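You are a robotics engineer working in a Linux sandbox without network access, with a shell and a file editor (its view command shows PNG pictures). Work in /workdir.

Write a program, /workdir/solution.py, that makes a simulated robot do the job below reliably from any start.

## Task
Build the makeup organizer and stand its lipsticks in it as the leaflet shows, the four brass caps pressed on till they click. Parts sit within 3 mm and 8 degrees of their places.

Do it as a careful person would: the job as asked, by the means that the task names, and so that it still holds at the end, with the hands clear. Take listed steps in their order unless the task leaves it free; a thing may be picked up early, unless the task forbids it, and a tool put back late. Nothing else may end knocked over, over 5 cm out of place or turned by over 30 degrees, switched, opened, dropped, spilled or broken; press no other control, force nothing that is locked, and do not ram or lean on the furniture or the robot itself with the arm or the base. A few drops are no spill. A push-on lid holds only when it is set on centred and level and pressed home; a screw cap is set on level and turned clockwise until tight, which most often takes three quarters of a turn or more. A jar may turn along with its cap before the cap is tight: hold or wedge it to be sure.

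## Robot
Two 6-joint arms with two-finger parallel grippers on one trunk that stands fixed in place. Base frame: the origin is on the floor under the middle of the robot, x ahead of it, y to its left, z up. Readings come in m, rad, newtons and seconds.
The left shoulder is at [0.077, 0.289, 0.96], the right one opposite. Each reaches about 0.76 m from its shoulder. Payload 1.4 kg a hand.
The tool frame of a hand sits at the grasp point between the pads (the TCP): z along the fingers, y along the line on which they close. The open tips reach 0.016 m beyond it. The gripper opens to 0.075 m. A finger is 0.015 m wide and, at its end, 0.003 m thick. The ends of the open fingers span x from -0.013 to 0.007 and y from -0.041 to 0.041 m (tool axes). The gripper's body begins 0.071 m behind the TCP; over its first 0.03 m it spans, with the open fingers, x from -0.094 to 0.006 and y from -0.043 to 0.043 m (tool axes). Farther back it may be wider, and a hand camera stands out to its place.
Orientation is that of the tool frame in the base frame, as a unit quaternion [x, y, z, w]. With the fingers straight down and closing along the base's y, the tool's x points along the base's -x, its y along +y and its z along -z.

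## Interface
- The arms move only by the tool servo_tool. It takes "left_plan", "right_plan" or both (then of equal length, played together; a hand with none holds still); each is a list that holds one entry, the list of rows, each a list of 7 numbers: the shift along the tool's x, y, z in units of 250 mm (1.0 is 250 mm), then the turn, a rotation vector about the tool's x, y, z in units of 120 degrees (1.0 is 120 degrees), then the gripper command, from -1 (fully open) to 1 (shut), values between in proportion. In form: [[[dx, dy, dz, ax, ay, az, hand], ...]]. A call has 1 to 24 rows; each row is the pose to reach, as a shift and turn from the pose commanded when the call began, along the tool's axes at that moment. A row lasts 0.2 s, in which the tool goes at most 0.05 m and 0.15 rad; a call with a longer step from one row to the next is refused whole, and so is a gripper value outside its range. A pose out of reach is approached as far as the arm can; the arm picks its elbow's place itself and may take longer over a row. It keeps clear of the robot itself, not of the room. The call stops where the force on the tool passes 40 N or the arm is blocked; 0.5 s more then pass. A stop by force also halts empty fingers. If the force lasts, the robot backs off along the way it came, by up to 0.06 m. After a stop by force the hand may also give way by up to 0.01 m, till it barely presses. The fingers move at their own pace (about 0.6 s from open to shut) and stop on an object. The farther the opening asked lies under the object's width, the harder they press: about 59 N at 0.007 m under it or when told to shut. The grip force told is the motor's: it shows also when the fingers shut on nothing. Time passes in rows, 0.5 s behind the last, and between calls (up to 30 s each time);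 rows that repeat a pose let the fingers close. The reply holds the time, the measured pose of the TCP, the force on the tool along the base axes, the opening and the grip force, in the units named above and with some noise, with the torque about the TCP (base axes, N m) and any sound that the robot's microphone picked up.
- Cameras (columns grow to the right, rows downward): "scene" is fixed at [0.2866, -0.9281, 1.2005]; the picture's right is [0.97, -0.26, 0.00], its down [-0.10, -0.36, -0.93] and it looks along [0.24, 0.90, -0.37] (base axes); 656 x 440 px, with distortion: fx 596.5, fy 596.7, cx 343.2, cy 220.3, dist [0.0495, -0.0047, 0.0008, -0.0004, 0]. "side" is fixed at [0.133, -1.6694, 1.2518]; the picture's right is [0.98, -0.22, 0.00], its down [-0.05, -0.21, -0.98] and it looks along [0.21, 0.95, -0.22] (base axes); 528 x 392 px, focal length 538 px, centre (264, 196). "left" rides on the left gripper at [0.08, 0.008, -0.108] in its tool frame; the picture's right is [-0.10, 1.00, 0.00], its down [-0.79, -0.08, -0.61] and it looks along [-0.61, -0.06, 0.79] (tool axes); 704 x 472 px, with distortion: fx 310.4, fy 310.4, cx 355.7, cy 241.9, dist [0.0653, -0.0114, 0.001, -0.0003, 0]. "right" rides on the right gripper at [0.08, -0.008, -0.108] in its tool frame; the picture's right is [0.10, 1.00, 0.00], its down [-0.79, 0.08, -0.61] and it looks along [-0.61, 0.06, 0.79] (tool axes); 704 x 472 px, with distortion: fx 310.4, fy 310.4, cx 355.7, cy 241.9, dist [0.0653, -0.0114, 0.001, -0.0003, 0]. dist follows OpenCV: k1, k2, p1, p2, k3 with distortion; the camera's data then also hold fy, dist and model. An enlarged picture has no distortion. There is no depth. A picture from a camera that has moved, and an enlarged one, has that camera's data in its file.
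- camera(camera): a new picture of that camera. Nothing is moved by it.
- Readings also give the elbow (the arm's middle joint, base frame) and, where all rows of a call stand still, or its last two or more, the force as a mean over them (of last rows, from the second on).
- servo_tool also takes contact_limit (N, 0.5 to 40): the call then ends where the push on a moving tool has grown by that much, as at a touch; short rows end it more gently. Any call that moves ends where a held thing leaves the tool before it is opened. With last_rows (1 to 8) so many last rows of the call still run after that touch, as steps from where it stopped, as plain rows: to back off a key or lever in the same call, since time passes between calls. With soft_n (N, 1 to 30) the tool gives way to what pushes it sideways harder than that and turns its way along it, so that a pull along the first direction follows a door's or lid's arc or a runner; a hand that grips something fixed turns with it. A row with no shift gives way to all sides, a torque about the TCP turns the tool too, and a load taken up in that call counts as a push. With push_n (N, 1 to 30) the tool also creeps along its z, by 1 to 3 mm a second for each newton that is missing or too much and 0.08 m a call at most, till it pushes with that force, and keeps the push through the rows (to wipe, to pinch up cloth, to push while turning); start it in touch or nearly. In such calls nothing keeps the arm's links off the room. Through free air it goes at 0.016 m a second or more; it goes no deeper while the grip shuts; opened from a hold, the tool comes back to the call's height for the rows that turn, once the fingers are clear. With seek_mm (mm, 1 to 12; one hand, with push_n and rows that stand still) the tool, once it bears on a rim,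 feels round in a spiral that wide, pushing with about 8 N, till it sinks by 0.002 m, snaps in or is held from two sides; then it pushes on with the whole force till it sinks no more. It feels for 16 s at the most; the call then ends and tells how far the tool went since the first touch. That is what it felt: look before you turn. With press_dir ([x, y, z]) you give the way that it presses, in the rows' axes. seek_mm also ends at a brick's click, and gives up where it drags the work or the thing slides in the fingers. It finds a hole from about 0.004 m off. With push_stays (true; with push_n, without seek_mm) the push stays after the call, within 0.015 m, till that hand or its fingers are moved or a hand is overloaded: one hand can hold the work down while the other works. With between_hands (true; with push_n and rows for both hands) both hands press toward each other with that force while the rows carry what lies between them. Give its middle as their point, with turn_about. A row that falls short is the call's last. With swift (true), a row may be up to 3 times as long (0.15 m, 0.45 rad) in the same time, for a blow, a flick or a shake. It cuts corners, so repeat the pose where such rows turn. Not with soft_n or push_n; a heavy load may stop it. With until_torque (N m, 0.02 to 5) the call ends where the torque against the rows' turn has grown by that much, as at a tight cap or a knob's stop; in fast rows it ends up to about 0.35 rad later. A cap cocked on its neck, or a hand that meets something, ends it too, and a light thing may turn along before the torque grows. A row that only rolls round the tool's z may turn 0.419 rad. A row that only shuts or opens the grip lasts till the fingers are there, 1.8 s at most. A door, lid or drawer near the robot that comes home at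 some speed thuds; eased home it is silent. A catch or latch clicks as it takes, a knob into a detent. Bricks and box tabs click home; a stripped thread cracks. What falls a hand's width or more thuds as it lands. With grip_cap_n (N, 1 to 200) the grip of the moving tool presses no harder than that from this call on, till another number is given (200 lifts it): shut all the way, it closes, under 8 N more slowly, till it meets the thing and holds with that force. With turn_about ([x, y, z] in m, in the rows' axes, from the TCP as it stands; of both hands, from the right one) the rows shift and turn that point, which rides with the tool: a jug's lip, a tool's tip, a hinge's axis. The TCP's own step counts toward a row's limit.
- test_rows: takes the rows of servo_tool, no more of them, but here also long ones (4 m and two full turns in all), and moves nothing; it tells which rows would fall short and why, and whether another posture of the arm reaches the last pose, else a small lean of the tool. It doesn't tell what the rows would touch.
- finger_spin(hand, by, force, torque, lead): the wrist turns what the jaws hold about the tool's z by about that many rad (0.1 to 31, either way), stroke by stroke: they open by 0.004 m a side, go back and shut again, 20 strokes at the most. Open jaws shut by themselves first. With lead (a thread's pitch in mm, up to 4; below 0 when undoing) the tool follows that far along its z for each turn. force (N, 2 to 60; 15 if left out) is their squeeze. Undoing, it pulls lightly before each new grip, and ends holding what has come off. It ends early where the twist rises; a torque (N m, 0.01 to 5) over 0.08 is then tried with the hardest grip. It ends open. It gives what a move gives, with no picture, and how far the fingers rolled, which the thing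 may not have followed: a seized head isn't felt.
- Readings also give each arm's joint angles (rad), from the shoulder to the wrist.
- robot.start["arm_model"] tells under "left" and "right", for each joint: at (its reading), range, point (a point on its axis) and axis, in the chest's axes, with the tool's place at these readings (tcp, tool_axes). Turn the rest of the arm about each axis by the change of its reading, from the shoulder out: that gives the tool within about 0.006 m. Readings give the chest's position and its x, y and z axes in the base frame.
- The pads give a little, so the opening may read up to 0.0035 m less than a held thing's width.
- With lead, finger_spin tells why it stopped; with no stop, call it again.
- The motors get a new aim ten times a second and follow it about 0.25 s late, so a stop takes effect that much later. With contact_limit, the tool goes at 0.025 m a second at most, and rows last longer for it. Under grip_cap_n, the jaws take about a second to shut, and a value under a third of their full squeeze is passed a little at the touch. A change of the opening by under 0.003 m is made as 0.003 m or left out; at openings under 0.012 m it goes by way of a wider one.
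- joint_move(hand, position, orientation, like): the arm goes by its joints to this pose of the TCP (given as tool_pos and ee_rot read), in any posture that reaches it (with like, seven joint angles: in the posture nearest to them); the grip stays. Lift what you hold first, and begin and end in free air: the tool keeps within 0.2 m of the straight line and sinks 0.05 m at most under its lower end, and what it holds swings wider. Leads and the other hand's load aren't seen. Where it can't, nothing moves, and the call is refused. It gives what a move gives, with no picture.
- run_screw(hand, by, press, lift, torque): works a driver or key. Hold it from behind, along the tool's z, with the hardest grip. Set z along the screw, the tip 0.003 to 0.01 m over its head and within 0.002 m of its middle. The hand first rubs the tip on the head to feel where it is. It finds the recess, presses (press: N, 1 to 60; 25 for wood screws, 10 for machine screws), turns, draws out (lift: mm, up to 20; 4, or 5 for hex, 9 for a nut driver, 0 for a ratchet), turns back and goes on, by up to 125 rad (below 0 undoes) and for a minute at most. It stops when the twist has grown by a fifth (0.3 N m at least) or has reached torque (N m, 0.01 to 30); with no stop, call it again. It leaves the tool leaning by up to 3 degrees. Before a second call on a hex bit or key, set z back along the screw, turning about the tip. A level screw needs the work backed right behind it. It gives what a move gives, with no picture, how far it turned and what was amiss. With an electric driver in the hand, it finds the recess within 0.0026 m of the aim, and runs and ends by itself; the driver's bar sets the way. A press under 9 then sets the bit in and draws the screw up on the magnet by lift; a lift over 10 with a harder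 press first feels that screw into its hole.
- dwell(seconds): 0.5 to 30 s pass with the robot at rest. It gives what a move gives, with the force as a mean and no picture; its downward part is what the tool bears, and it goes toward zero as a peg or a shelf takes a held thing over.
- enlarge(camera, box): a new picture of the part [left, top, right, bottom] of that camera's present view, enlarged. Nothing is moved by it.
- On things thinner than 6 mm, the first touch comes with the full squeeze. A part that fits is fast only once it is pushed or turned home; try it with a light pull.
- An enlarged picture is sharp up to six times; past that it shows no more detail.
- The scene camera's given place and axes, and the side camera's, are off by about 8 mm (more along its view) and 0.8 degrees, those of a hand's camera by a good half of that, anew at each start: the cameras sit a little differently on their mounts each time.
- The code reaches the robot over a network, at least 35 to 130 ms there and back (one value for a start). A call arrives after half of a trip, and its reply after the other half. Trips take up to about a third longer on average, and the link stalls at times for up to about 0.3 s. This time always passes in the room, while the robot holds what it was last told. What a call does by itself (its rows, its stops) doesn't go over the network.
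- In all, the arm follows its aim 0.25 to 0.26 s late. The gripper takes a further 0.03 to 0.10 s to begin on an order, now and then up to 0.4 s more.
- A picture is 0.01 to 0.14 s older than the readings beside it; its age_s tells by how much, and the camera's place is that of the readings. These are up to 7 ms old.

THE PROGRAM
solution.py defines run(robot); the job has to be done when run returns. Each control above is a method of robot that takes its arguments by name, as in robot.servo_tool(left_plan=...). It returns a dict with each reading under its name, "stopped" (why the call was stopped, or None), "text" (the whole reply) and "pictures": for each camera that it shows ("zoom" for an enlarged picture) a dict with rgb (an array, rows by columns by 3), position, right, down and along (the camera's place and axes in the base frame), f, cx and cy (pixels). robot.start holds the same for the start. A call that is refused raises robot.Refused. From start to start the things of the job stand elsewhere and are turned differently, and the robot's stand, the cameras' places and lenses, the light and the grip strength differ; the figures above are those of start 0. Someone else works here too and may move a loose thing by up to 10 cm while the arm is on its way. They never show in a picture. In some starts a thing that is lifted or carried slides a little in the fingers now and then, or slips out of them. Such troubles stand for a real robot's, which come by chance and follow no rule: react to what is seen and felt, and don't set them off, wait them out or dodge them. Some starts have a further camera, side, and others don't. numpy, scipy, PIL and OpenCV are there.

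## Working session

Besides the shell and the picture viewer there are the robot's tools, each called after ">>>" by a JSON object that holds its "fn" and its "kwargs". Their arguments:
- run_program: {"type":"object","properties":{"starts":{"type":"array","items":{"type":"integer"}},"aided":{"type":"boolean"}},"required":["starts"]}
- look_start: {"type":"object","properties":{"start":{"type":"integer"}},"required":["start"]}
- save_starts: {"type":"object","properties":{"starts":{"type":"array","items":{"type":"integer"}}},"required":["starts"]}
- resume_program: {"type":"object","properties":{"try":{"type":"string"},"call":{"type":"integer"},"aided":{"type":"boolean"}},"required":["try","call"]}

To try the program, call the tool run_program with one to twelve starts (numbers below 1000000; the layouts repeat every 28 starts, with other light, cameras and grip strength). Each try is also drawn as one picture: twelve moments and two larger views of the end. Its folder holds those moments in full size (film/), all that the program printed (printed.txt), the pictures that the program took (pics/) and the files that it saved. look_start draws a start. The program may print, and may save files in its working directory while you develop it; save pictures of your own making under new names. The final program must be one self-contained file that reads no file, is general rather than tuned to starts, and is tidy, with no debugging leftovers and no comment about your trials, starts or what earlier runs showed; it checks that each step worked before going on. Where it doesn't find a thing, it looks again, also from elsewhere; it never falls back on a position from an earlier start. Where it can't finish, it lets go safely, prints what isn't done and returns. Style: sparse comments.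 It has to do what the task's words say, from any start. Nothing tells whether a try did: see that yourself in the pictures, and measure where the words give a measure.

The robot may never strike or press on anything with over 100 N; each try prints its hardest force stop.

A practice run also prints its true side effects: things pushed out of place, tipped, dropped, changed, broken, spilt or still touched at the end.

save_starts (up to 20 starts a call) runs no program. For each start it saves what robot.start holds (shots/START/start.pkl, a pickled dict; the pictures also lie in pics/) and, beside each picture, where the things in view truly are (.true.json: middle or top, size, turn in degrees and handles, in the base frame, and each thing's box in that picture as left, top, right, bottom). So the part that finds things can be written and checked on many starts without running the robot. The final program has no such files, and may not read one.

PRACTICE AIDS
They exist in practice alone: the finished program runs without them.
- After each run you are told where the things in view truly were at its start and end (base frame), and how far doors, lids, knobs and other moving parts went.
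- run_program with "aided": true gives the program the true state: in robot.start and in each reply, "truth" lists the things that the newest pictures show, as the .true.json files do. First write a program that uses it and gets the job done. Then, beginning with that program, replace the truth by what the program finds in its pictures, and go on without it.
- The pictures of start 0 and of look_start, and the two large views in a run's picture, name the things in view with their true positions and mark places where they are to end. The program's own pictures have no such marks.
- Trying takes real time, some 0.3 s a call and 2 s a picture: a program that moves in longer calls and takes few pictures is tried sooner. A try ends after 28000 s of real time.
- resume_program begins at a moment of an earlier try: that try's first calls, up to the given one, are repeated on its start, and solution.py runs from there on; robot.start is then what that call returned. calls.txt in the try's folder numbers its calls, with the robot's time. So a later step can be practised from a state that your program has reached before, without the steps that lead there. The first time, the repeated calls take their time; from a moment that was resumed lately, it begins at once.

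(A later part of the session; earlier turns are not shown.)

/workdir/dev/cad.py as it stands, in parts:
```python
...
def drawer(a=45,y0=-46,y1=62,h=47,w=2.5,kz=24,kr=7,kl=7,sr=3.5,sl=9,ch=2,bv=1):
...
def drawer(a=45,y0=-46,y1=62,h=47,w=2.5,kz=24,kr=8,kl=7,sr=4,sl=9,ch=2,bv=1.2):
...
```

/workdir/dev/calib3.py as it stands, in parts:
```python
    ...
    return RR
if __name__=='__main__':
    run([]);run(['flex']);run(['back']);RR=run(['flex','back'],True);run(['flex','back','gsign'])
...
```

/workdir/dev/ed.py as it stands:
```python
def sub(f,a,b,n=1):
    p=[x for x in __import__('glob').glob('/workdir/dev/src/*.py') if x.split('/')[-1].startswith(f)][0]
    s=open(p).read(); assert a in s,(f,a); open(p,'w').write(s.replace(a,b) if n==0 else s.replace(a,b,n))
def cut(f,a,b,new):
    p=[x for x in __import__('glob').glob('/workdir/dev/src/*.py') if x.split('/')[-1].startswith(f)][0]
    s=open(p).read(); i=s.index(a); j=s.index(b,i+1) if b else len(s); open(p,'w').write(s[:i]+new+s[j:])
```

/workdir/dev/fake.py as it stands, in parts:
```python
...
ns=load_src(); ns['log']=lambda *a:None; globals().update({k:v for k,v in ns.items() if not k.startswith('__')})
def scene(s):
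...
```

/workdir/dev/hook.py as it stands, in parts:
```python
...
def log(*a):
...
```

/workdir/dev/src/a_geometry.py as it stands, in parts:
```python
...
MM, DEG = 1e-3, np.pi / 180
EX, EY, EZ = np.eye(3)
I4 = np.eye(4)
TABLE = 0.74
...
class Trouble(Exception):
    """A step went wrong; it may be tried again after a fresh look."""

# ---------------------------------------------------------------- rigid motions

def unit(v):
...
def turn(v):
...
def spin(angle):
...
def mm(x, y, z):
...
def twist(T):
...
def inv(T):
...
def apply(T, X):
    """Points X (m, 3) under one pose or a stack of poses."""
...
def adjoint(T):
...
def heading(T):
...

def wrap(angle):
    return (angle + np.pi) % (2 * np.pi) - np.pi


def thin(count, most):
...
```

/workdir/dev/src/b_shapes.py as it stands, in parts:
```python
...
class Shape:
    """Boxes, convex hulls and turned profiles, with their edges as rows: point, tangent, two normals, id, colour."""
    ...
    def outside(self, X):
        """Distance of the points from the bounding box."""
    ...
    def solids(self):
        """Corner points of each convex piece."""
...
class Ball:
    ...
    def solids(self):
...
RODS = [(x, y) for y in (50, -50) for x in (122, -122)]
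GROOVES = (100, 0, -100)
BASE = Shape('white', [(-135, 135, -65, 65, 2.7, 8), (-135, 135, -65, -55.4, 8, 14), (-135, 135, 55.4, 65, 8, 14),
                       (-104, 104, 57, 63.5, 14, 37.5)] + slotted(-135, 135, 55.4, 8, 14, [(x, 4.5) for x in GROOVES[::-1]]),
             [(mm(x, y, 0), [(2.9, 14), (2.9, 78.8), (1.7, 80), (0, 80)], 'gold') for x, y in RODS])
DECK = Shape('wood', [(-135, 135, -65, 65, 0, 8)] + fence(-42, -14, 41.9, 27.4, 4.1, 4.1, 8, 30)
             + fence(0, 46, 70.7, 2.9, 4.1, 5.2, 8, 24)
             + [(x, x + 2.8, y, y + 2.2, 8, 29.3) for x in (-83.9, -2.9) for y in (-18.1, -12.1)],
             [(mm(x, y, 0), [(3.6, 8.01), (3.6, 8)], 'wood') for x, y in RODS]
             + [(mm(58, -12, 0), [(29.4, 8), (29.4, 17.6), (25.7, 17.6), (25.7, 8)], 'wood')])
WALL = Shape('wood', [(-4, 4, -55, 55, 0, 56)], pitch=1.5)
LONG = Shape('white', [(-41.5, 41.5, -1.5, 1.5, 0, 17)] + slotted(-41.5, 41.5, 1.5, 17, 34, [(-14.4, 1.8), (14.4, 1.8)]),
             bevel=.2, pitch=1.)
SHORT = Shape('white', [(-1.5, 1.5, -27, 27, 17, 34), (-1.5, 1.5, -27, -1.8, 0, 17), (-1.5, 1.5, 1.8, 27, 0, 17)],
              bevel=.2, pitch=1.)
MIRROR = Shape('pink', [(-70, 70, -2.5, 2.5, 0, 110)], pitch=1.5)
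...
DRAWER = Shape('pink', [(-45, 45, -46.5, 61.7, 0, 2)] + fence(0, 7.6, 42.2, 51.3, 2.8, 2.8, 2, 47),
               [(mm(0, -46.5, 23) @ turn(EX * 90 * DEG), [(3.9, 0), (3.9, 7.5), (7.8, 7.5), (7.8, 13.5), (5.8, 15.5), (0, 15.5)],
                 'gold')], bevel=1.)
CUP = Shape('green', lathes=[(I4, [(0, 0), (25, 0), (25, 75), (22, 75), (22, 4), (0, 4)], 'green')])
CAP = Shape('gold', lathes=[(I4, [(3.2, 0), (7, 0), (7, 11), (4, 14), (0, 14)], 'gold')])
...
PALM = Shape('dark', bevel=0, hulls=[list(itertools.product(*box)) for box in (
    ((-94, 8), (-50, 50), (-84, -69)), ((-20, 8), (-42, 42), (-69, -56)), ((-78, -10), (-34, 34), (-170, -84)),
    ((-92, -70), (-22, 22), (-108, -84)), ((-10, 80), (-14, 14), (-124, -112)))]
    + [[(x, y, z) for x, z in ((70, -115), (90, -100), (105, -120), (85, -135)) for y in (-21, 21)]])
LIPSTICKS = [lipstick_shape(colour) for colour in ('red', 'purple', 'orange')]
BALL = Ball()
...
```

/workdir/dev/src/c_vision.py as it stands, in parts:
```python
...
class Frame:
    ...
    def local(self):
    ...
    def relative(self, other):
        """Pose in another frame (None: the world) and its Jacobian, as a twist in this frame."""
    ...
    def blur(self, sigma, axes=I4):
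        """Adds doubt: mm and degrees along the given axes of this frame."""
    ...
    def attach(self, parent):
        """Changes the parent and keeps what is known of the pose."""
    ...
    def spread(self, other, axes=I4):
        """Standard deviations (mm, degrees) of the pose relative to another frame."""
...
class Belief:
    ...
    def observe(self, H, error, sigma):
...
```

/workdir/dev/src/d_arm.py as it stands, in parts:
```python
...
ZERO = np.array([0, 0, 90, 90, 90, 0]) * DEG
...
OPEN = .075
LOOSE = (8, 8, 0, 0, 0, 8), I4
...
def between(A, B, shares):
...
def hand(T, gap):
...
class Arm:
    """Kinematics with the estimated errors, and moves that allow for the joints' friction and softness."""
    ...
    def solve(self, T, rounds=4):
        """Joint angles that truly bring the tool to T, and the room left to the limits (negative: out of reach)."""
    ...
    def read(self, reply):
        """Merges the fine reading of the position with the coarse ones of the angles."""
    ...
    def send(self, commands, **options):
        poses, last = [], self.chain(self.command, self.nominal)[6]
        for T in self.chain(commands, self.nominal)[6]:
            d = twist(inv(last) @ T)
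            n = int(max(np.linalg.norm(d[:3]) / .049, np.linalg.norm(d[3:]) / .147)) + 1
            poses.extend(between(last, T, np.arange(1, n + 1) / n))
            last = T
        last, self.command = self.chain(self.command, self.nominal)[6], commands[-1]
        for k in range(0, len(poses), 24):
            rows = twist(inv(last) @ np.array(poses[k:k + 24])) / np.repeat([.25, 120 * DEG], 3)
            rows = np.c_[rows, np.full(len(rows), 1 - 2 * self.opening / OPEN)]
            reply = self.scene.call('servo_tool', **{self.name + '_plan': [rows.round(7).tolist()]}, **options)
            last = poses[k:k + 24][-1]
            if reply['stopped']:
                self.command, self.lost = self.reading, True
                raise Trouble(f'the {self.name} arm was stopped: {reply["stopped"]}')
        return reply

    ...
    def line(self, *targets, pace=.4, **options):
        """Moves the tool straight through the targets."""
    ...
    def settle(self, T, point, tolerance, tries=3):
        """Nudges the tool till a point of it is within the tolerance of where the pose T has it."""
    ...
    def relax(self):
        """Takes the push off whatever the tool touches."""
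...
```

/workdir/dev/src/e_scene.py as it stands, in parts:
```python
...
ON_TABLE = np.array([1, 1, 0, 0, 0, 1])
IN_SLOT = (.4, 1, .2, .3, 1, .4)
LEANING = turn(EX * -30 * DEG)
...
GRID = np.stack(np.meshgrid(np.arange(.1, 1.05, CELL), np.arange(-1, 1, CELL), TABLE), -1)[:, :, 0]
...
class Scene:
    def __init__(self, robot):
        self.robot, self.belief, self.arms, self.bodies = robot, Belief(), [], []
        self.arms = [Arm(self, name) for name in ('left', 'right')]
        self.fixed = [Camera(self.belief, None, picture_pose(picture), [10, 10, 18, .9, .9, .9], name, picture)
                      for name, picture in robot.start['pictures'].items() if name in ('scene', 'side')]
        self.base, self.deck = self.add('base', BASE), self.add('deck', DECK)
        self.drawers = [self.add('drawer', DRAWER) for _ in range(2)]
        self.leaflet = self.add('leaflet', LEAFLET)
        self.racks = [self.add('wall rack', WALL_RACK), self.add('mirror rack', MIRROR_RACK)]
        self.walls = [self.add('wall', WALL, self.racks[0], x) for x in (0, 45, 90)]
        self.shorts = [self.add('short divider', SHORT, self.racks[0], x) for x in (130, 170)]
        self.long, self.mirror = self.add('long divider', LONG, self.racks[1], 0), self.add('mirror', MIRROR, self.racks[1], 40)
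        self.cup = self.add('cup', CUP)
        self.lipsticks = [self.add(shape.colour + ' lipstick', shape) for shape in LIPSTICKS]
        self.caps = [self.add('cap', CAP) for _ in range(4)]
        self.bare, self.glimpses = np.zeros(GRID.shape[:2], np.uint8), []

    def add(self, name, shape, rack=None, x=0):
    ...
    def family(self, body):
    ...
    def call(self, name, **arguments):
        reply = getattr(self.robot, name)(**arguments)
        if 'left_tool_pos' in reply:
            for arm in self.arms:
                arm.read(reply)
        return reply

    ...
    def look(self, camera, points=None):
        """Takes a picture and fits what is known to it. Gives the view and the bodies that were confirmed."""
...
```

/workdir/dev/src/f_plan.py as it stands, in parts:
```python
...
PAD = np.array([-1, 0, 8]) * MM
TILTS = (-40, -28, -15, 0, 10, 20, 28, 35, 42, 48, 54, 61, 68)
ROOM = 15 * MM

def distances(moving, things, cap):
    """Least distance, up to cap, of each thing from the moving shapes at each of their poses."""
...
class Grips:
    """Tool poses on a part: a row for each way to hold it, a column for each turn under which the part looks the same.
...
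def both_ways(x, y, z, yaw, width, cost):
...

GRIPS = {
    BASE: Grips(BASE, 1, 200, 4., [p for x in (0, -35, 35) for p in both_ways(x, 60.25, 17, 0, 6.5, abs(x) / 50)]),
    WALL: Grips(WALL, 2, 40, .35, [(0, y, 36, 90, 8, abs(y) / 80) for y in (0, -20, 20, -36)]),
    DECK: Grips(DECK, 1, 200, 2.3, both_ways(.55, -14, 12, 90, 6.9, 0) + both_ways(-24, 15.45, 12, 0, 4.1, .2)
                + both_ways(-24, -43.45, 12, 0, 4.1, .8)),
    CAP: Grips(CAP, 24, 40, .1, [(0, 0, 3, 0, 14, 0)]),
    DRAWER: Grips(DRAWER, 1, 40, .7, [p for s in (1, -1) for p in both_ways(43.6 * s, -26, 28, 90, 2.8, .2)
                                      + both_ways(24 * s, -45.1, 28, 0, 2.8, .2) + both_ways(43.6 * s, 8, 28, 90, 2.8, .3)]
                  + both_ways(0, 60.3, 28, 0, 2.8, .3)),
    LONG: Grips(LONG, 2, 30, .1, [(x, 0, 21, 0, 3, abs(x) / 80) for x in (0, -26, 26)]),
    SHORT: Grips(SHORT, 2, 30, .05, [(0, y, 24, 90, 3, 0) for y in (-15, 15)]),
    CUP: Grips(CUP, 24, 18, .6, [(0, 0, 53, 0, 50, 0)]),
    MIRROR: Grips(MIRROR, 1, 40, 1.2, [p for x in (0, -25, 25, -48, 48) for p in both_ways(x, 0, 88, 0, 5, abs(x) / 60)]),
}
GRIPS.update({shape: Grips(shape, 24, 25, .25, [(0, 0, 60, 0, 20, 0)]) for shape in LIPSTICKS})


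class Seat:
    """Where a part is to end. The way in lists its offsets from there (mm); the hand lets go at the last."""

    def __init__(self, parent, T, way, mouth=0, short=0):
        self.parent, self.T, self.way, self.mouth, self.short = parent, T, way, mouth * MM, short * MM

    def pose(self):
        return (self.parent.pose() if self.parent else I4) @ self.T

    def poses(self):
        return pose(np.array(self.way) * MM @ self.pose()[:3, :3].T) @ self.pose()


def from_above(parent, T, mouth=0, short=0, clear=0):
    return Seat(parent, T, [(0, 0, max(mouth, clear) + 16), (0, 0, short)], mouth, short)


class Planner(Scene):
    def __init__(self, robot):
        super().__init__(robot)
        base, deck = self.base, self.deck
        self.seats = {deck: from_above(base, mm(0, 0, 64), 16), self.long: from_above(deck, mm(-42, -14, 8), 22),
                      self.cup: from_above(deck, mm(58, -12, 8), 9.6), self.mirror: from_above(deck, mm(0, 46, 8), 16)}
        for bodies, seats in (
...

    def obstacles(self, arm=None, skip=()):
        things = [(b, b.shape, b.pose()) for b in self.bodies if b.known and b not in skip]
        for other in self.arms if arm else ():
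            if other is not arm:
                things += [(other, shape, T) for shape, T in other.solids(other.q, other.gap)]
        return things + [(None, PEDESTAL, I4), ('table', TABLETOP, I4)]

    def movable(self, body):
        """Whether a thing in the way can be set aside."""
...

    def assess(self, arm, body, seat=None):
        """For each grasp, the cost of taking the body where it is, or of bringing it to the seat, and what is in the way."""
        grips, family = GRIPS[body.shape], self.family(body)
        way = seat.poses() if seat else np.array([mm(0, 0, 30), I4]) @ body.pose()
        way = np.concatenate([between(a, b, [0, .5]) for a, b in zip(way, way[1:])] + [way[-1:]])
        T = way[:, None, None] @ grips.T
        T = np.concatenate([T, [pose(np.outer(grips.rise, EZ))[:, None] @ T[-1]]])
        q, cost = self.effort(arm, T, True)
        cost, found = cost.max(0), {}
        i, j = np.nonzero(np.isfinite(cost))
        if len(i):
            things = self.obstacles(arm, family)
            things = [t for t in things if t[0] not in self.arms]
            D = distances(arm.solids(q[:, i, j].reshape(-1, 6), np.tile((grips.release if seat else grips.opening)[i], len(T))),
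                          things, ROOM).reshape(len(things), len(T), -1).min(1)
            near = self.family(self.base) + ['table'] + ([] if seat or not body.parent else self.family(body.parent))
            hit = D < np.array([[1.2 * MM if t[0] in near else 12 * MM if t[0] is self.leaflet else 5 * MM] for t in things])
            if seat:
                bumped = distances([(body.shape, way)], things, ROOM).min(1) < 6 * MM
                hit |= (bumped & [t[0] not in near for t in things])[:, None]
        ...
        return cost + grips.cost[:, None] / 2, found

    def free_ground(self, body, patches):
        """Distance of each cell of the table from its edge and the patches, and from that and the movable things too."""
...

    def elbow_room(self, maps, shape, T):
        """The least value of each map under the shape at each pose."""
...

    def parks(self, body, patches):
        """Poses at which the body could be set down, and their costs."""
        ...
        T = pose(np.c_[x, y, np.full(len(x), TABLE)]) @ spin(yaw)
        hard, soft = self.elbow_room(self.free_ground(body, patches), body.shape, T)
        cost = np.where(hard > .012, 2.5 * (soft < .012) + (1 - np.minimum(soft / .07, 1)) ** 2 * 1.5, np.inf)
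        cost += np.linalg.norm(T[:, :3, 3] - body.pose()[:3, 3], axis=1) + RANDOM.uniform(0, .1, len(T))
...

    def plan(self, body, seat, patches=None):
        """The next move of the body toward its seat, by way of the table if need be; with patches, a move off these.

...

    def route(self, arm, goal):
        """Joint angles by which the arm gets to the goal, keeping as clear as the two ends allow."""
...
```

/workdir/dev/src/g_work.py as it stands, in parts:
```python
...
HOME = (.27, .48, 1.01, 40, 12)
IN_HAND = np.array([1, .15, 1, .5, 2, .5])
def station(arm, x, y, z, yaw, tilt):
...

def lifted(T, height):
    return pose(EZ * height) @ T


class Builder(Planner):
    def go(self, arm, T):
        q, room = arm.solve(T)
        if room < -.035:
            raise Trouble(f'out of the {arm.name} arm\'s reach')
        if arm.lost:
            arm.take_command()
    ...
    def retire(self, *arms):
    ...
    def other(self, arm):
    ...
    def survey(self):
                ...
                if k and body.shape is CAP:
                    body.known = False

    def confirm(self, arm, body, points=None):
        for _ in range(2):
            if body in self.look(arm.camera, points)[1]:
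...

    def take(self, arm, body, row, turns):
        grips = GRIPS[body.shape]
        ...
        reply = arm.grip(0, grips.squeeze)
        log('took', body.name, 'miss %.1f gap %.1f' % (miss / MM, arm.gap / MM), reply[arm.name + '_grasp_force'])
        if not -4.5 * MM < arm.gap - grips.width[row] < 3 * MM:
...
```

```bash
cd /workdir; cp -r dev/src dev/src_bak1; cat > /tmp/ed1.py <<'E'
from ed import *
sub('b_',"((-94, 8), (-50, 50), (-84, -69))","((-94, 8), (-45, 45), (-84, -69))")
sub('a_',"def wrap(angle):","def level(T):\n    return pose(T[..., :3, 3]) @ spin(heading(T))\n\n\ndef lifted(T, height):\n    return pose(np.multiply.outer(height, EZ)) @ T\n\n\ndef wrap(angle):")
sub('e_',"        if 'left_tool_pos' in reply:\n","        self.sounds += str(reply.get('heard', ''))\n        if 'left_tool_pos' in reply:\n")
sub('e_',"self.bare, self.glimpses = np.zeros(GRID.shape[:2], np.uint8), []","self.bare, self.glimpses, self.sounds = np.zeros(GRID.shape[:2], np.uint8), [], ''")
sub('f_',"TILTS = (-40, -28, -15, 0, 10, 20, 28, 35, 42, 48, 54, 61, 68)\n","""TILTS = (-40, -28, -15, 0, 10, 20, 28, 35, 42, 48, 54, 61, 68, 75)
SKEWS = np.array([(a * side, lean) for a in range(0, 57, 8) for side in (1, -1) for lean in (0, 6, -6)][3:]) * DEG
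RUNWAY = Shape('table', [(-100, 100, -205, -65, 0, 100)], pitch=50.)
""")
cut('f_',"GRIPS = {","    def obstacles(",'''GRIPS = {
    BASE: Grips(BASE, 1, 200, 0, [p for x in (0, -40, 40, -75, 75) for p in both_ways(x, 60.25, 19, 0, 6.5, abs(x) / 60)]),
    WALL: Grips(WALL, 2, 40, .35, [(0, y, 36, 90, 8, abs(y) / 80) for y in (0, -20, 20, -36)]),
    DECK: Grips(DECK, 1, 200, 2.3, [p for pinch in (
        (.55, -14, 12, 90, 6.9, 0), (-24, 15.45, 12, 0, 4.1, .2), (-24, -43.45, 12, 0, 4.1, .8), (-60, 15.45, 12, 0, 4.1, 2),
        (-84.55, -14, 12, 90, 6.9, 2.5), (0, 46, 10.5, 0, 16.2, 1), (50, 46, 10.5, 0, 16.2, 2.5), (-50, 46, 10.5, 0, 16.2, 2.5))
        for p in both_ways(*pinch)]),
    CAP: Grips(CAP, 24, 40, .1, [(0, 0, 3, 0, 14, 0)]),
    DRAWER: Grips(DRAWER, 1, 40, .7, [p for s in (1, -1) for p in both_ways(43.6 * s, -26, 28, 90, 2.8, .2)
                                      + both_ways(24 * s, -45.1, 28, 0, 2.8, .2) + both_ways(43.6 * s, 8, 28, 90, 2.8, .3)]
                  + both_ways(0, 60.3, 28, 0, 2.8, .3)),
    LONG: Grips(LONG, 2, 30, .1, [(x, 0, 23, 0, 3, abs(x) / 80) for x in (0, -28, 28)]),
    SHORT: Grips(SHORT, 2, 30, .05, [(0, y, 24, 90, 3, 0) for y in (-15, 15)]),
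    CUP: Grips(CUP, 24, 18, .6, [(0, 0, 53, 0, 50, 0)]),
    MIRROR: Grips(MIRROR, 1, 40, 1.2, [p for x in (0, -25, 25, -48, 48) for p in both_ways(x, 0, 90, 0, 5, abs(x) / 60)]),
}
GRIPS.update({shape: Grips(shape, 24, 25, .25, [(0, 0, 58, 0, 20, 0), (-5, 0, 60, 0, 20, 4)]) for shape in LIPSTICKS})
KNOB_PUSH = Grips(DRAWER, 1, 30, 0, [(0, -78, 12, 90 + a, 0, abs(np.sin(a * DEG))) for a in range(0, 360, 30)])
KNOB_PUSH.T[:, 0, 1, 3] += distances(hand(KNOB_PUSH.T[:, 0], 0 * KNOB_PUSH.width), [(None, DRAWER, I4)], .02)[0]
KNOB_PUSH.release = KNOB_PUSH.width


class Seat:
    """Where a part is to end. It goes in against the z of the axes: it may catch from the mouth on, and is let go short of
    the end. The way lists its offsets (mm) as it comes."""

    def __init__(self, parent, T, mouth=0, short=0, clear=0, axes=I4, way=None):
        self.parent, self.T, self.mouth, self.short, self.axes = parent, T, mouth * MM, short * MM, axes
        way = pose(np.array(way or [(0, 0, max(mouth, clear) + 16), (0, 0, short)]) * MM)
        self.way = np.concatenate([between(a, b, [0, .5]) for a, b in zip(way, way[1:])] + [way[-1:]])

    def pose(self):
        return (self.parent.pose() if self.parent else I4) @ self.T

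    def poses(self):
        return pose(self.way[:, :3, 3] @ self.pose()[:3, :3].T) @ self.pose()


class Move:
    """A planned move. T is the tool in the part's frame as the fingers begin to close, G once they hold it."""

    def __init__(self, arm, body, row, T, G, opening, seat=None, in_way=()):
        self.arm, self.body, self.row, self.T, self.G, self.opening = arm, body, row, T, G, opening
        self.seat, self.in_way, self.grips, self.G_put = seat, in_way, GRIPS[body.shape], G

    def ground(self):
        """The patches of the table over which the hand and the part come low."""
        way = self.seat.poses()
        patches = [np.vstack([apply(T, shape.hull) for shape, T in hand(tool, OPEN)])
                   for tool in (self.body.pose() @ self.T, *way[[0, -1]] @ self.G_put)]
        patches = [P[P[:, 2] < TABLE + .11] for P in patches + [apply(way, self.body.shape.hull).reshape(-1, 3)]]
        return [P for P in patches if len(P)]


class Planner(Scene):
    def __init__(self, robot):
        super().__init__(robot)
        base, deck = self.base, self.deck
        self.steps = [self.walls, [deck], self.caps, self.drawers, [self.long], self.shorts, [self.cup, self.mirror], self.lipsticks]
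        self.seats = dict(zip(sum(self.steps, []), [
            *(Seat(base, mm(x, 0, 8), 6, clear=24) for x in GROOVES),
            Seat(base, mm(0, 0, 64), 16),
            *(Seat(base, mm(x, y, 72), 8) for x, y in RODS),
            *(Seat(base, mm(x, -4.7, 15.2), 122, 56, axes=turn(EX * 90 * DEG), way=[(0, -140, 14), (0, -128, 0), (0, -56, 0)])
              for x in (50, -50)),
            Seat(deck, mm(-42, -14, 8), 22),
            *(Seat(deck, mm(-42 + x, -14, 8), 34) for x in (14.4, -14.4)),
            Seat(deck, mm(58, -12, 8), 9.6), Seat(deck, mm(0, 46, 8), 16),
            *(Seat(deck, mm(-42 + x, -28.4, 8), 34) for x in (-28.9, 0, 28.9))]))
        self.reserved, self.rack_heading = [], 0

''')
cut('f_',"    def assess(","    def free_ground(",'''    def holds(self, body):
        """Tool poses on the body before and after closing, openings and costs, by grasp and variant.

        The plates in the mirror's rack face the robot, where a wrist can't line up with them. The fingers close askew
        on these, which turns the rack and leans the plate in its slot.
        """
        grips = GRIPS[body.shape]
        if body.parent is not self.racks[1]:
            return grips.T, grips.T, np.outer(grips.opening, np.ones(grips.T.shape[1])), grips.cost[:, None] / 2
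        G, (angle, lean) = np.repeat(grips.T, len(SKEWS), 1), np.tile(SKEWS, (grips.T.shape[1], 1)).T
        upright, pinch = inv(body.pose()) @ level(body.pose()), pose(apply(G, PAD) * EX)
        T = upright @ pinch @ spin(angle) @ inv(pinch) @ turn(np.outer(lean, EX)) @ G
        opening = grips.opening[:, None] + .03 * abs(np.tan(angle)) + 2 * abs(apply(T, PAD)[..., 1])
        turned = abs(wrap(heading(self.racks[1].pose()) + angle - self.rack_heading))
        cost = grips.cost[:, None] / 2 + abs(angle) + 2 * abs(lean) + (turned / DEG - 24).clip(0) / 5
        return T, G, np.minimum(opening, OPEN), np.where(opening < OPEN + 6 * MM, cost, np.inf)

    def conflicts(self, D, things, near):
        """Cost of each column of distances, and the things that are in the way."""
        hit = D < np.array([[1.2 * MM if t[0] in near else 12 * MM if t[0] is self.leaflet else 5 * MM] for t in things])
        price = np.array([[2.5 if self.movable(t[0]) else np.inf] for t in things])
        return np.where(hit, price, .5 * (1 - D / ROOM) ** 3).sum(0), [[t[0] for t, h in zip(things, c) if h] for c in hit.T]

    def assess(self, arm, body, seat=None, grips=None):
        """For each grasp, the cost of taking the body where it is, or of bringing it to the seat, and what is in the way."""
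        grips = grips or GRIPS[body.shape]
        if seat:
            way, T, gaps, cost = seat.poses(), grips.T, np.outer(grips.release, np.ones(grips.T.shape[1])), grips.cost[:, None] / 2
        else:
            way, (T, G, gaps, cost) = lifted(body.pose(), [.03, .015, 0]), self.holds(body)
        T = way[:, None, None] @ T
        q, effort = self.effort(arm, np.concatenate([T, [lifted(T[-1], grips.rise[:, None])]]), True)
        cost = cost + effort.max(0)
        cost[cost > np.sort(cost.ravel())[:400][-1]] = np.inf
        i, j = np.nonzero(np.isfinite(cost))
        if not len(i):
            return cost, {}
        things = self.obstacles(None, self.family(body))
        near = self.family(self.base) + self.family(body.parent or body) * (not seat) + ['table']
        D = distances(arm.solids(q[:, i, j].reshape(-1, 6), np.tile(gaps[i, j], len(q))), things, ROOM)
        D = D.reshape(len(things), len(q), -1).min(1)
        apart = np.array([[t[0] not in near] for t in things])
        if seat:
            D = np.minimum(D, np.where(apart, distances([(body.shape, way)], things, ROOM).min(1, keepdims=True), ROOM))
        elif body.parent is self.racks[1]:
            swing, rack = level(T[-1, i, j] @ inv(G[i, j])) @ inv(level(way[-1])), self.family(body.parent)
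            swept = distances([(b.shape, swing @ b.pose()) for b in rack if b.known], things, ROOM) + 3 * MM
            closed = distances(hand(inv(swing) @ T[-1, i, j], grips.width[i]), things, ROOM)
            D = np.minimum(D, np.where([[t[0] in rack] for t in things], closed, np.where([[t[0] == 'table'] for t in things], ROOM, swept)))
        extra, in_way = self.conflicts(D, things, near)
        cost[i, j] += extra
        return cost, dict(zip(zip(i, j), in_way))

''')
cut('f_',"    def plan(","    def route(",'''    def plan(self, body, aside=False):
        """The next move of the body toward its seat, by way of the table if need be; or one that sets it aside."""
        grips, seat = GRIPS[body.shape], self.seats[body]
        take = [self.assess(arm, body) for arm in self.arms]
        put = [self.assess(arm, body, seat) for arm in self.arms]
        first, last = (np.array([cost.min(1) for cost, _ in table]) for table in (take, put))
        best = np.inf if aside else (first + last).min()
        if best > 4.5 and body.shape not in PLATES:
            places, price = self.parks(body)
            lowest = np.min([apply(T, shape.hull)[..., 2].min(-1) for shape, T in hand(grips.T[:, 0], grips.opening)], 0)
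            C = np.array([self.effort(arm, places[:, None, None] @ grips.T)[1].min(2) for arm in self.arms]).swapaxes(0, 1)
            C, exact, onward = C + np.where(lowest > 1.2 * MM, grips.cost / 2, np.inf), {}, np.minimum(last, 4) if aside else last
            for _ in range(12 * bool(len(places))):
                ahead, left = onward, np.full(len(places), np.inf)
                for _ in range(3):
                    left = np.minimum(left, (C + ahead).min((1, 2)) + price + 2)
                    ahead = (C + left[:, None, None]).min(0)
                totals = (C + first).min((1, 2)) + left
                k = totals.argmin()
                if totals[k] >= best or k in exact:
                    break
                park = Seat(None, places[k], clear=14)
                exact[k] = park, [self.assess(arm, body, park) for arm in self.arms]
                refined = np.array([cost.min(1) for cost, _ in exact[k][1]])
                alike = (abs(places - places[k]).max((1, 2)) < .03) & [m not in exact for m in range(len(places))]
                C[alike], C[k] = np.maximum(C[alike], np.minimum(refined, C[alike] + 1)), refined
            for k in exact:
                if (C[k] + first).min() + left[k] < best:
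                    (seat, put), best, last = exact[k], (C[k] + first).min() + left[k], C[k]
        if not np.isfinite(best):
            raise Trouble(f'no way to move the {body.name}')
        a, row = np.unravel_index((first + last).argmin(), first.shape)
        i, j = take[a][0][row].argmin(), put[a][0][row].argmin()
        move = Move(self.arms[a], body, row, *(x[row, i] for x in self.holds(body)[:3]), seat, take[a][1][row, i] + put[a][1][row, j])
        move.G_put = grips.T[row, j]
        log('plan', body.name, self.arms[a].name, 'row', row, 'tilt %.0f' % (np.arccos(-grips.T[row, 0, 2, 2]) / DEG), 'skew %.0f %.0f' % tuple(twist(move.T @ inv(move.G))[[5, 3]] / DEG), 'cost %.1f %.1f %.1f' % (first[a, row], last[a, row], best), 'seat' if seat.parent else 'park %s %.0f' % (seat.T[:2, 3], heading(seat.T) / DEG), [b.name for b in move.in_way])
        return move

    def in_base(self, body):
        seat = self.seats[body]
        return seat.T if seat.parent is self.base else self.seats[self.deck].T @ seat.T

    def workload(self, B):
        """For each pose of the base, the cost of bringing the parts to their seats."""
        total, built = np.zeros(len(B)), [(None, BASE, I4)]
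        for step in self.steps:
            jobs = [(b, GRIPS[b.shape], self.in_base(b) @ self.seats[b].way[[0, -1]]) for b in step if b.parent is not self.base]
            jobs += [(b, KNOB_PUSH, self.in_base(b) @ pose([[0, -.07, 0], [0, 0, 0]])) for b in step if b.shape is DRAWER]
            for body, grips, way in jobs:
                T = way[:, None, None] @ grips.T[:, ::1 + grips.T.shape[1] // 16]
                gaps = np.broadcast_to(grips.release[:, None], T.shape[:3]).ravel()
                free = distances(hand(T.reshape(-1, 4, 4), gaps), built, 3 * MM).min(0).reshape(T.shape[:3]).min(0) > 1.5 * MM
                i, j = np.nonzero(free)
                costs = []
                for arm in self.arms:
                    first = np.zeros(len(free))
                    if body.known and grips is not KNOB_PUSH:
                        holds = [(b.pose(), *self.holds(b)) for b in step if b.shape is body.shape and b.known and b.parent is not self.base]
                        first = np.min([(self.effort(arm, P @ G)[1] + cost).min(1) for P, G, _, cost in holds], 0)
                        first = np.minimum(first, 20 if body.shape in PLATES else 2.5)
                    effort = self.effort(arm, B[:, None, None] @ T[:, i, j])[1].max(1)
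                    costs.append((effort * 2 + first[i] + grips.cost[i] / 2).min(1, initial=25))
                total += np.min(costs, 0)
            built += [(None, b.shape, self.in_base(b)) for b in step if b.shape is not CAP]
        return total

    def plan_site(self):
        """A better place for the base and the move that drags it there by a wall, if there is one."""
        base, now = self.base, level(self.base.pose())
        x, y, yaw = np.reshape(np.meshgrid(np.arange(.39, .58, .02), np.arange(-.2, .26, .02), np.arange(-96, 97, 8) * DEG), (3, -1))
        shift = np.r_[[[0, 0, 0]], np.c_[x - now[0, 3], y - now[1, 3], yaw]] * np.linspace(0, 1, 7)[:, None, None]
        paths = pose(shift * [1, 1, 0]) @ now @ spin(shift[..., 2])
        maps = self.free_ground(base)
        room = self.elbow_room(maps[:1], BASE, paths)[0]
        free = (room.min(0) >= min(room[0, 0], 3 * MM)) & (room[-1] > 4 * MM)
        free[0] = True
        paths, shift, cost = paths[:, free], shift[-1, free], (1 - np.minimum(room[-1, free] / .05, 1)) ** 2 * 2
        cost += (np.arange(len(cost)) > 0) * (1.5 + 4 * np.linalg.norm(shift[:, :2], axis=1) + abs(shift[:, 2]))
        swept = {}
        for body in self.bodies:
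            if body.known and body not in self.family(base) + [self.deck]:
                P = apply(body.pose(), body.shape.hull if self.movable(body) else body.shape.cloud)
                in_runway = RUNWAY.outside(apply(inv(paths[-1]), P)).min(1) < (.04 if body is self.leaflet else 6 * MM)
                swept[body] = self.movable(body) & (BASE.outside(apply(inv(paths), P[thin(len(P), 40)])).min((0, 2)) < 8 * MM)
                cost += (in_runway | swept[body]) * (1.2 if self.movable(body) else 25)
        order = np.argsort(cost)[:1500]
        order = np.union1d(order[cost[order] < 25], [0])
        cost[order] += self.workload(paths[-1, order])
        best, choice = cost[0], None
        order = order[np.argsort(cost[order])][:150]
        for part in [b for b in self.family(base) if b.shape in (BASE, WALL) and b.known]:
            T, G, opening, _ = self.holds(part)
            for arm in self.arms:
                first, in_way = self.assess(arm, part)
                tools = (paths[2::2, order] @ inv(now) @ part.pose())[:, :, None, None] @ T
                totals = cost[order, None, None] + (self.effort(arm, tools)[1].max(0) + first) / 2
                for flat in np.argsort(totals.ravel())[:30]:
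                    k, i, j = np.unravel_index(flat, totals.shape)
                    if totals[k, i, j] >= best:
                        break
                    path, things = paths[:, order[k]], self.obstacles(None, self.family(base))
                    q, effort = self.effort(arm, path @ inv(now) @ part.pose() @ T[i, j], True)
                    D = distances(arm.solids(q, opening[i, j]), things, ROOM).min(1, keepdims=True)
                    extra, hit = self.conflicts(D, things, ['table'])
                    if totals[k, i, j] + extra[0] / 2 < best and np.isfinite(effort).all():
                        best = totals[k, i, j] + extra[0] / 2
                        choice = Move(arm, part, i, T[i, j], G[i, j], opening[i, j], Seat(None, path[-1] @ inv(now) @ part.pose()),
                                      [b for b in swept if swept[b][order[k]]] + in_way[i, j] + hit[0]), path
        log('site: stay %.1f best %.1f ideal %.1f' % (cost[0], best, cost[order[0]]), *([choice[0].arm.name, choice[0].body.name, choice[1][-1, :2, 3], round(heading(choice[1][-1]) / DEG), [b.name for b in choice[0].in_way]] if choice else []))
        return choice

''')
sub('f_',"def free_ground(self, body, patches):","def free_ground(self, body, patches=()):")
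sub('f_',"def parks(self, body, patches):","def parks(self, body):")
sub('f_',"        hard, soft = self.elbow_room(self.free_ground(body, patches), body.shape, T)\n","""        patches = self.reserved + [apply(self.base.pose(), np.vstack([RUNWAY.hull, BASE.hull * 1.2]))]
        patches += [apply(b.pose(), b.shape.hull * [1.3, 20, 1]) for b in [self.mirror] if b.parent is self.racks[1]]
        hard, soft = self.elbow_room(self.free_ground(body, patches), body.shape, T)
""")
sub('b_',"LIPSTICKS = [","PLATES = (WALL, LONG, SHORT, MIRROR)\nLIPSTICKS = [")
sub('g_',"def lifted(T, height):\n    return pose(EZ * height) @ T\n\n\n","")
sub('g_',"                    body.known = False\n\n    def confirm","                    body.known = False\n        self.rack_heading = heading(self.racks[1].pose())\n\n    def confirm")
cut('g_',"    def take(",None,'''    def approach(self, arm, body, T, opening, rise):
        """Brings the open fingers to the pose T on the body."""
        self.retire(self.other(arm))
        arm.opening, planned = opening, apply(body.pose() @ T, PAD)
        self.go(arm, lifted(body.pose() @ T, rise))
        for _ in range(2):
            self.confirm(arm, body)
            if np.linalg.norm(apply(body.pose() @ T, PAD) - planned) > .012:
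                raise Trouble(f'the {body.name} has been moved')
            arm.line(lifted(body.pose() @ T, rise - .025))
        arm.settle(lifted(body.pose() @ T, rise - .025), PAD, 2.5 * MM)
        arm.line(body.pose() @ T, pace=.2)
        return arm.settle(body.pose() @ T, PAD, 1.5 * MM)

    def pinch(self, move):
        arm, body, grips = move.arm, move.body, move.grips
        miss = self.approach(arm, body, move.T, move.opening, grips.rise[move.row])
        reply = arm.grip(0, grips.squeeze)
        log('took', body.name, 'miss %.1f gap %.1f' % (miss / MM, arm.gap / MM), reply[arm.name + '_grasp_force'])
        if not max(grips.width[move.row] - 4.5 * MM, .6 * MM) < arm.gap < grips.width[move.row] + 3 * MM:
            arm.grip(move.opening)
            raise Trouble(f'the fingers missed the {body.name}')

    def take(self, move):
        arm, body, G = move.arm, move.body, move.G_put
        self.pinch(move)
        support, before, skewed = body.parent, body.pose(), abs(heading(move.T @ inv(move.G))) / DEG
        body.attach(arm.tool)
        body.shift(move.T @ inv(move.G))
        if support is self.racks[1]:
            support.shift(inv(support.pose()) @ level(body.pose()) @ inv(level(before)) @ support.pose())
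            support.blur(ON_TABLE * (1 + skewed / 6))
            body.blur([skewed / 6, 0, 0, 0, 0, 0])
        body.shift(move.G @ inv(G))
        body.blur([.7, 3, .7, 3, 1.5, 3], G)
        fixed = [1, 3, 5] if len(body.shape.boxes) else [1, 3]
        H = adjoint(inv(G)) @ body.relative(arm.tool)[1]
        self.belief.observe(H[fixed], -twist(body.local @ G)[fixed], np.array([.5 * MM, DEG, DEG])[:len(fixed)])
        arm.held, arm.weight, body.play = body, move.grips.weight, (5 * IN_HAND, G)
        log('   in hand', twist(body.local @ G) / np.repeat([MM, DEG], 3))
        arm.line(body.pose() @ mm(0, 0, 30) @ inv(body.local), pace=.2)
        body.blur(IN_HAND, G)
        self.confirm(arm, body)
        log('   in hand', twist(body.local @ G) / np.repeat([MM, DEG], 3))

    def offset(self, body, seat):
        """Shift and turn of the body from its seat, in the seat's axes."""
        T = inv(seat.pose()) @ body.pose()
        return twist(inv(seat.axes) @ (T if len(body.shape.boxes) else T @ spin(-heading(T))) @ seat.axes)

    def watch(self, arm, body, seat, close):
        body.blur(body.play[0] / 15, body.play[1])
        low = body.shape.hull * [1, 1, .5]
        points = np.vstack([apply(body.pose(), low), apply(seat.poses()[-1], low * 1.2)])
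        self.confirm(arm, body, points if close else None)
        log('   watch', self.offset(body, seat) / np.repeat([MM, DEG], 3), 'sd', body.spread(seat.parent))
        if close and seat.parent:
            self.look(self.fixed[0], points)
            log('   scene', self.offset(body, seat) / np.repeat([MM, DEG], 3), 'sd', body.spread(seat.parent))

    def insert(self, arm, body, seat):
        """Brings the held part into its seat, feeling about under a light push where it catches."""
        def aim(height, shift=(0, 0), yaw=0):
            return seat.pose() @ seat.axes @ pose([*shift, height]) @ inv(seat.axes) @ spin(yaw) @ inv(body.local)

        inward, turns = -(seat.pose() @ seat.axes)[:3, 2], np.arange(1, 21) / 20
        for attempt in range(4):
            foot = apply(body.local, np.array([0, .06, .023]) * (body.shape is DRAWER))
            for _ in range(2):
                arm.line(aim(seat.mouth + 4 * MM), pace=.2)
                arm.settle(aim(seat.mouth + 4 * MM), foot, .8 * MM)
                self.watch(arm, body, seat, True)
                if np.linalg.norm(self.offset(body, seat)[:2]) < 1.5 * MM:
                    break
            arm.settle(aim(seat.mouth + 4 * MM), foot, .6 * MM, 4)
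            height, stuck = seat.mouth + 2 * MM, 0
            while stuck < 4:
                goal = max(height - 6 * MM, seat.short - 1.5 * MM)
                if stuck:
                    radius = (1.5 + 1.5 * stuck) * MM * np.minimum(turns * 2, 1) * (turns < 1)
                    path = [aim(max(height - MM, goal), r * spin(a * 4 * np.pi)[:2, 0], r * 6 * np.sin(a * 6 * np.pi))
                            for r, a in zip(radius, turns)]
                    arm.play(arm.solve(np.array(path))[0], inward * (1 + .5 * stuck), foot, free=False)
                else:
                    arm.line(aim(goal), pace=.06, free=False)
                before, height = height, self.offset(body, seat)[2]
                log('   insert', stuck, self.offset(body, seat) / np.repeat([MM, DEG], 3))
                if height < seat.short + (5 if body.shape in (CAP, DRAWER) else 1.2) * MM:
                    return
                stuck = 0 if before - height > (1.5 if stuck else 3.5) * MM else stuck + 1
            (seat.parent or body).blur(ON_TABLE * 1.5)
        raise Trouble(f'the {body.name} did not go in')

    def press(self, arm, cap, seat):
        """Pushes the held cap down its rod, harder and harder, till it clicks."""
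        for force in (4, 7, 10, 13, 16, 20, 24):
            if 'snap' in self.sounds or 'click' in self.sounds:
                return self.clicked.add(cap)
            try:
                arm.play([arm.solve(seat.pose() @ inv(cap.local))[0]] * (6 if arm.lost else 3), -EZ * force, cap.local[:3, 3], free=False)
            except Stopped as stop:
                log('   ', stop)
            log('   press', force, self.offset(cap, seat) / np.repeat([MM, DEG], 3), self.sounds)
        raise Trouble('the cap did not click')

    def let_go(self, move):
        arm, body = move.arm, move.body
        arm.relax()
        arm.held, arm.weight = None, 0.
        body.attach(move.seat.parent)
        arm.grip(move.grips.release[move.row])
        body.blur([1, 1, 1, 2, 2, 2])
        body.play = (np.array([3, 3, 3, 4, 4, 4]), I4) if body.parent else LOOSE
        self.base.blur(ON_TABLE * .7)
        arm.line(lifted(arm.tool.pose(), move.grips.rise[move.row]), pace=.25)

    def carry_out(self, move):
        """Makes the move, or the first of those that clear its way."""
        arm, body, seat = move.arm, move.body, move.seat
        if move.in_way:
            self.reserved += move.ground()
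            return self.set_aside(move.in_way)
        self.take(move)
        self.go(arm, seat.poses()[0] @ inv(body.local))
        self.watch(arm, body, seat, False)
        self.sounds = ''
        self.insert(arm, body, seat)
        if body.shape is CAP and seat.parent:
            self.press(arm, body, seat)
        self.let_go(move)
        self.confirm(arm, body)
        log('placed', body.name, self.offset(body, seat) / np.repeat([MM, DEG], 3))
        if seat.parent:
            self.reserved = []

    def set_aside(self, things):
        moves = []
        for body in things:
            try:
                moves.append(self.plan(body, True))
            except Trouble:
                continue
            if not moves[-1].in_way:
                break
        if not moves or len(self.reserved) > 90:
            raise Trouble(f'no room for the {things[0].name}')
        self.carry_out(moves[-1])

    def push_in(self, drawer):
        """Pushes a drawer home by its knob, with the fingers shut."""
        seat = self.seats[drawer]
        out = self.offset(drawer, seat)[2] / MM
        way = Seat(self.base, seat.T @ mm(0, 0, -1.2), way=[(0, -out - 10, 40), (0, -out - 10, 0), (0, 1, 0)])
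        options = [(arm, *self.assess(arm, drawer, way, KNOB_PUSH)) for arm in self.arms]
        arm, cost, in_way = min(options, key=lambda option: option[1].min())
        if not np.isfinite(cost.min()):
            raise Trouble('no way to push the drawer in')
        row = cost.argmin()
        G = KNOB_PUSH.T[row, 0]
        log('push', arm.name, 'tilt %.0f' % (np.arccos(-G[2, 2]) / DEG), 'cost %.1f' % cost.min(), in_way[row, 0])
        if in_way[row, 0]:
            self.reserved += [apply(T @ G, PALM.hull) for T in way.poses()]
            return self.set_aside(in_way[row, 0])
        self.approach(arm, drawer, mm(0, -10, 0) @ G, 0, .04)
        for force in (1, 2, 3):
            arm.line(way.pose() @ mm(0, 2, 0) @ G, pace=.12, push=way.pose()[:3, 1] * force, point=PAD, free=False)
            log('   pushed', twist(inv(way.pose()) @ arm.tool.pose() @ inv(G)) / np.repeat([MM, DEG], 3))
            left = np.clip(-(inv(way.pose()) @ arm.tool.pose() @ inv(G))[1, 3], 0, out * MM)
            drawer.put(self.base, way.T @ pose(-EY * left), [.5, 3, .3, .5, .3, .5])
            self.base.blur(ON_TABLE * 2)
            arm.line(way.pose() @ pose(-EY * (left + .02)) @ G, pace=.25)
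            self.look(self.fixed[0], apply(drawer.pose(), DRAWER.hull))
            self.look(arm.camera)
            log('   drawer', self.offset(drawer, seat) / np.repeat([MM, DEG], 3), drawer.spread(self.base))
            if self.offset(drawer, seat)[2] < MM:
                break
        arm.line(lifted(arm.tool.pose(), .05))

    def drag_base(self):
        """Drags the base to where the arms can work on it; False if it is best left where it is."""
        choice = self.plan_site()
        if not choice:
            return False
        move, path = choice
        arm, base = move.arm, self.base
        if move.in_way:
            self.reserved += move.ground() + [apply(path, BASE.hull).reshape(-1, 3), apply(path[-1], np.vstack([RUNWAY.hull, BASE.hull * 1.2]))]
            self.set_aside(move.in_way)
            return True
        self.pinch(move)
        tool, way = inv(base.pose()) @ arm.tool.pose(), unit(path[-1, :3, 3] - path[0, :3, 3])
        base.attach(arm.tool)
        try:
            arm.line(*path[1:] @ tool, pace=.15, push=way * 2.5 - EZ * 2, point=PAD, free=False)
            log('dragged', twist(inv(path[-1]) @ base.pose()) / np.repeat([MM, DEG], 3))
            arm.relax()
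        finally:
            T = level(base.pose())
            base.put(None, lifted(T, path[0, 2, 3] - T[2, 3]), [6, 6, 3, .5, .5, 4])
            move.body.blur(IN_SLOT * (move.body is not base))
            arm.grip(move.opening)
            arm.line(lifted(arm.tool.pose(), move.grips.rise[move.row]), pace=.25)
        self.reserved = []
        self.confirm(arm, base)
        self.look(self.fixed[0])
        log('base at', base.pose()[:3, 3], heading(base.pose()) / DEG)
        return True

    def seated(self, body):
        seat = self.seats[body]
        if not body.known or body.parent is not seat.parent or body.shape is CAP and body not in self.clicked:
            return False
        d = abs(self.offset(body, seat))
        return d[:2].max() < (4.5 if body.shape in LIPSTICKS else 3) * MM and d[2] < 2.2 * MM and d[3:].max() < 8 * DEG

    def advance(self, todo):
        """One move toward the seats of the parts of a step."""
        if not self.sited and self.deck.parent is None:
            if self.drag_base():
                return
            self.sited = len(self.family(self.base)) > 1
        for body in todo:
            if body.shape is DRAWER and body.parent is self.base:
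                return self.push_in(body)
        pairs = [(todo[0], todo[0])]
        if len(todo) > 1:
            take = {b: np.array([self.assess(arm, b)[0].min(1) for arm in self.arms]) for b in todo}
            put = {b: np.array([self.assess(arm, b, self.seats[b])[0].min(1) for arm in self.arms]) for b in todo}
            loose = [b for b in todo if b not in self.family(self.base)]
            pairs = [(a, b) for a in todo for b in todo if a is b or a.shape is b.shape and a in loose and b in loose]
            pairs.sort(key=lambda p: min((take[p[0]] + put[p[1]]).min(), take[p[0]].min() + put[p[1]].min() + 5) - 3 * (p[0] is self.lipsticks[1]))
        for body, owner in pairs[:4]:
            self.seats[body], self.seats[owner] = self.seats[owner], self.seats[body]
            try:
                move = self.plan(body)
            except Trouble:
                self.seats[body], self.seats[owner] = self.seats[owner], self.seats[body]
                continue
            return self.carry_out(move)
        raise Trouble(f'no way to move the {todo[0].name}')

    def todo(self):
        return next(filter(None, ([b for b in step if not self.seated(b)] for step in self.steps)), [])
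''')
sub('g_',"class Builder(Planner):\n","class Builder(Planner):\n    def __init__(self, robot):\n        super().__init__(robot)\n        self.clicked, self.sited = set(), False\n\n")
sub('a_',"# ---------------------------------------------------------------- rigid","class Stopped(Trouble):\n    \"\"\"A move of an arm ended early.\"\"\"\n\n\n# ---------------------------------------------------------------- rigid")
sub('d_',"self.command, self.lost = self.reading, True\n                raise Trouble(","self.command, self.lost, self.sag = self.reading, True, np.zeros(6)\n                raise Stopped(")
sub('g_',"IN_SLOT * (move.body is not base)","np.multiply(IN_SLOT, move.body is not base)")
E
PYTHONPATH=dev python /tmp/ed1.py
cat > dev/sim.py <<'E'
# kinematic dry run of the whole job: perfect arms, perfect sight
exec(open('/workdir/dev/fake.py').read())
import time
ns['log']=lambda *a: LOG.append(' '.join(map(str,a)))
LOG=[]
def play(a,path,*x,**k): a.reading=a.q=np.array(path)[-1]; [setattr(l,'joint',turn(ax*t)) for l,ax,t in zip(a.links,a.axes,a.q-ZERO)]; a.gap=a.opening if not a.held else a.gap; a.scene.sounds+='snap'; return {}
def grip(a,o,s=None): a.opening=o; a.gap=o or a.scene.width; return {a.name+'_grasp_force':0}
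Arm.play=play; Arm.grip=grip; Arm.relax=lambda a:None; Arm.take_command=lambda a:None
Scene.look=lambda S,c,p=None:(None,S.bodies)
_p=Builder.pinch
def pinch(S,m): S.width=m.grips.width[m.row]; _p(S,m)
Builder.pinch=pinch
_l=Builder.let_go
def let_go(S,m):
    _l(S,m); m.body.put(m.seat.parent,m.seat.T@m.seat.way[-1],0)
Builder.let_go=let_go
def dry(S,verbose=False):
    del LOG[:]; t=time.time(); S.rack_heading=heading(S.racks[1].pose()); R0=S.racks[1].pose(); err=''
    for a in S.arms: a.lost=False; play(a,[a.solve(station(a,*HOME))[0]])
    for n in range(60):
        todo=[b for st in S.steps for b in st if b.known and not S.seated(b)]
        if not todo: break
        st=[st for st in S.steps if todo[0] in st][0]
        try: S.advance([b for b in todo if b in st])
        except Trouble as e: err=str(e); break
    else: err='endless'
    L=[l for l in LOG if l.startswith(('plan','site','push '))]
    if verbose: print('\n'.join(L))
    B=S.base.pose(); d=inv(R0)@S.racks[1].pose()
    worst=max([(float(l.split('cost ')[1].split()[0])+float(l.split('cost ')[1].split()[1]),l[5:14]) for l in L if l.startswith('plan') and l.endswith('seat []')] or [(0,'')])
    return '%-34s moves %d parks %d drags %d base %.2f %.2f %d rack %d mm %d deg worst %.1f %s  %.0fs'%(err or 'ok',n,sum('park' in l and l.endswith('[]') for l in L),sum(l.startswith('dragged') for l in LOG),*B[:2,3],heading(B)/DEG,np.linalg.norm(apply(d,EX*.02)-EX*.02)/MM,heading(d)/DEG,*worst,time.time()-t)
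if __name__=='__main__':
    for s in [int(a) for a in sys.argv[1:] if a[0]!='-']:
        S=scene(s); S.leaflet.put(None,pose([max(.76,S.base.pose()[0,3]+.17),S.base.pose()[1,3],.745])@spin(-np.pi/2)@LEANING,0); S.leaflet.known=True
        print(s,dry(S,'-v' in sys.argv),flush=True)
E
OMP_NUM_THREADS=1 python dev/sim.py 0 -v
```

```text
Traceback (most recent call last):
  File "/workdir/dev/sim.py", line 35, in <module>
    print(s,dry(S,'-v' in sys.argv),flush=True)
            ~~~^^^^^^^^^^^^^^^^^^^^
  File "/workdir/dev/sim.py", line 24, in dry
    try: S.advance([b for b in todo if b in st])
         ~~~~~~~~~^^^^^^^^^^^^^^^^^^^^^^^^^^^^^^
  File "/workdir/dev/src/g_work.py", line 295, in advance
    if self.drag_base():
       ~~~~~~~~~~~~~~^^
  File "/workdir/dev/src/g_work.py", line 257, in drag_base
    choice = self.plan_site()
  File "/workdir/dev/src/f_plan.py", line 307, in plan_site
    cost[order] += self.workload(paths[-1, order])
                   ~~~~~~~~~~~~~^^^^^^^^^^^^^^^^^^
  File "/workdir/dev/src/f_plan.py", line 278, in workload
    first = np.min([(self.effort(arm, P @ G)[1] + cost).min(1) for P, G, _, cost in holds], 0)
                                                                   ^^^^^^^^^^^^^
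ValueError: too many values to unpack (expected 4)
```

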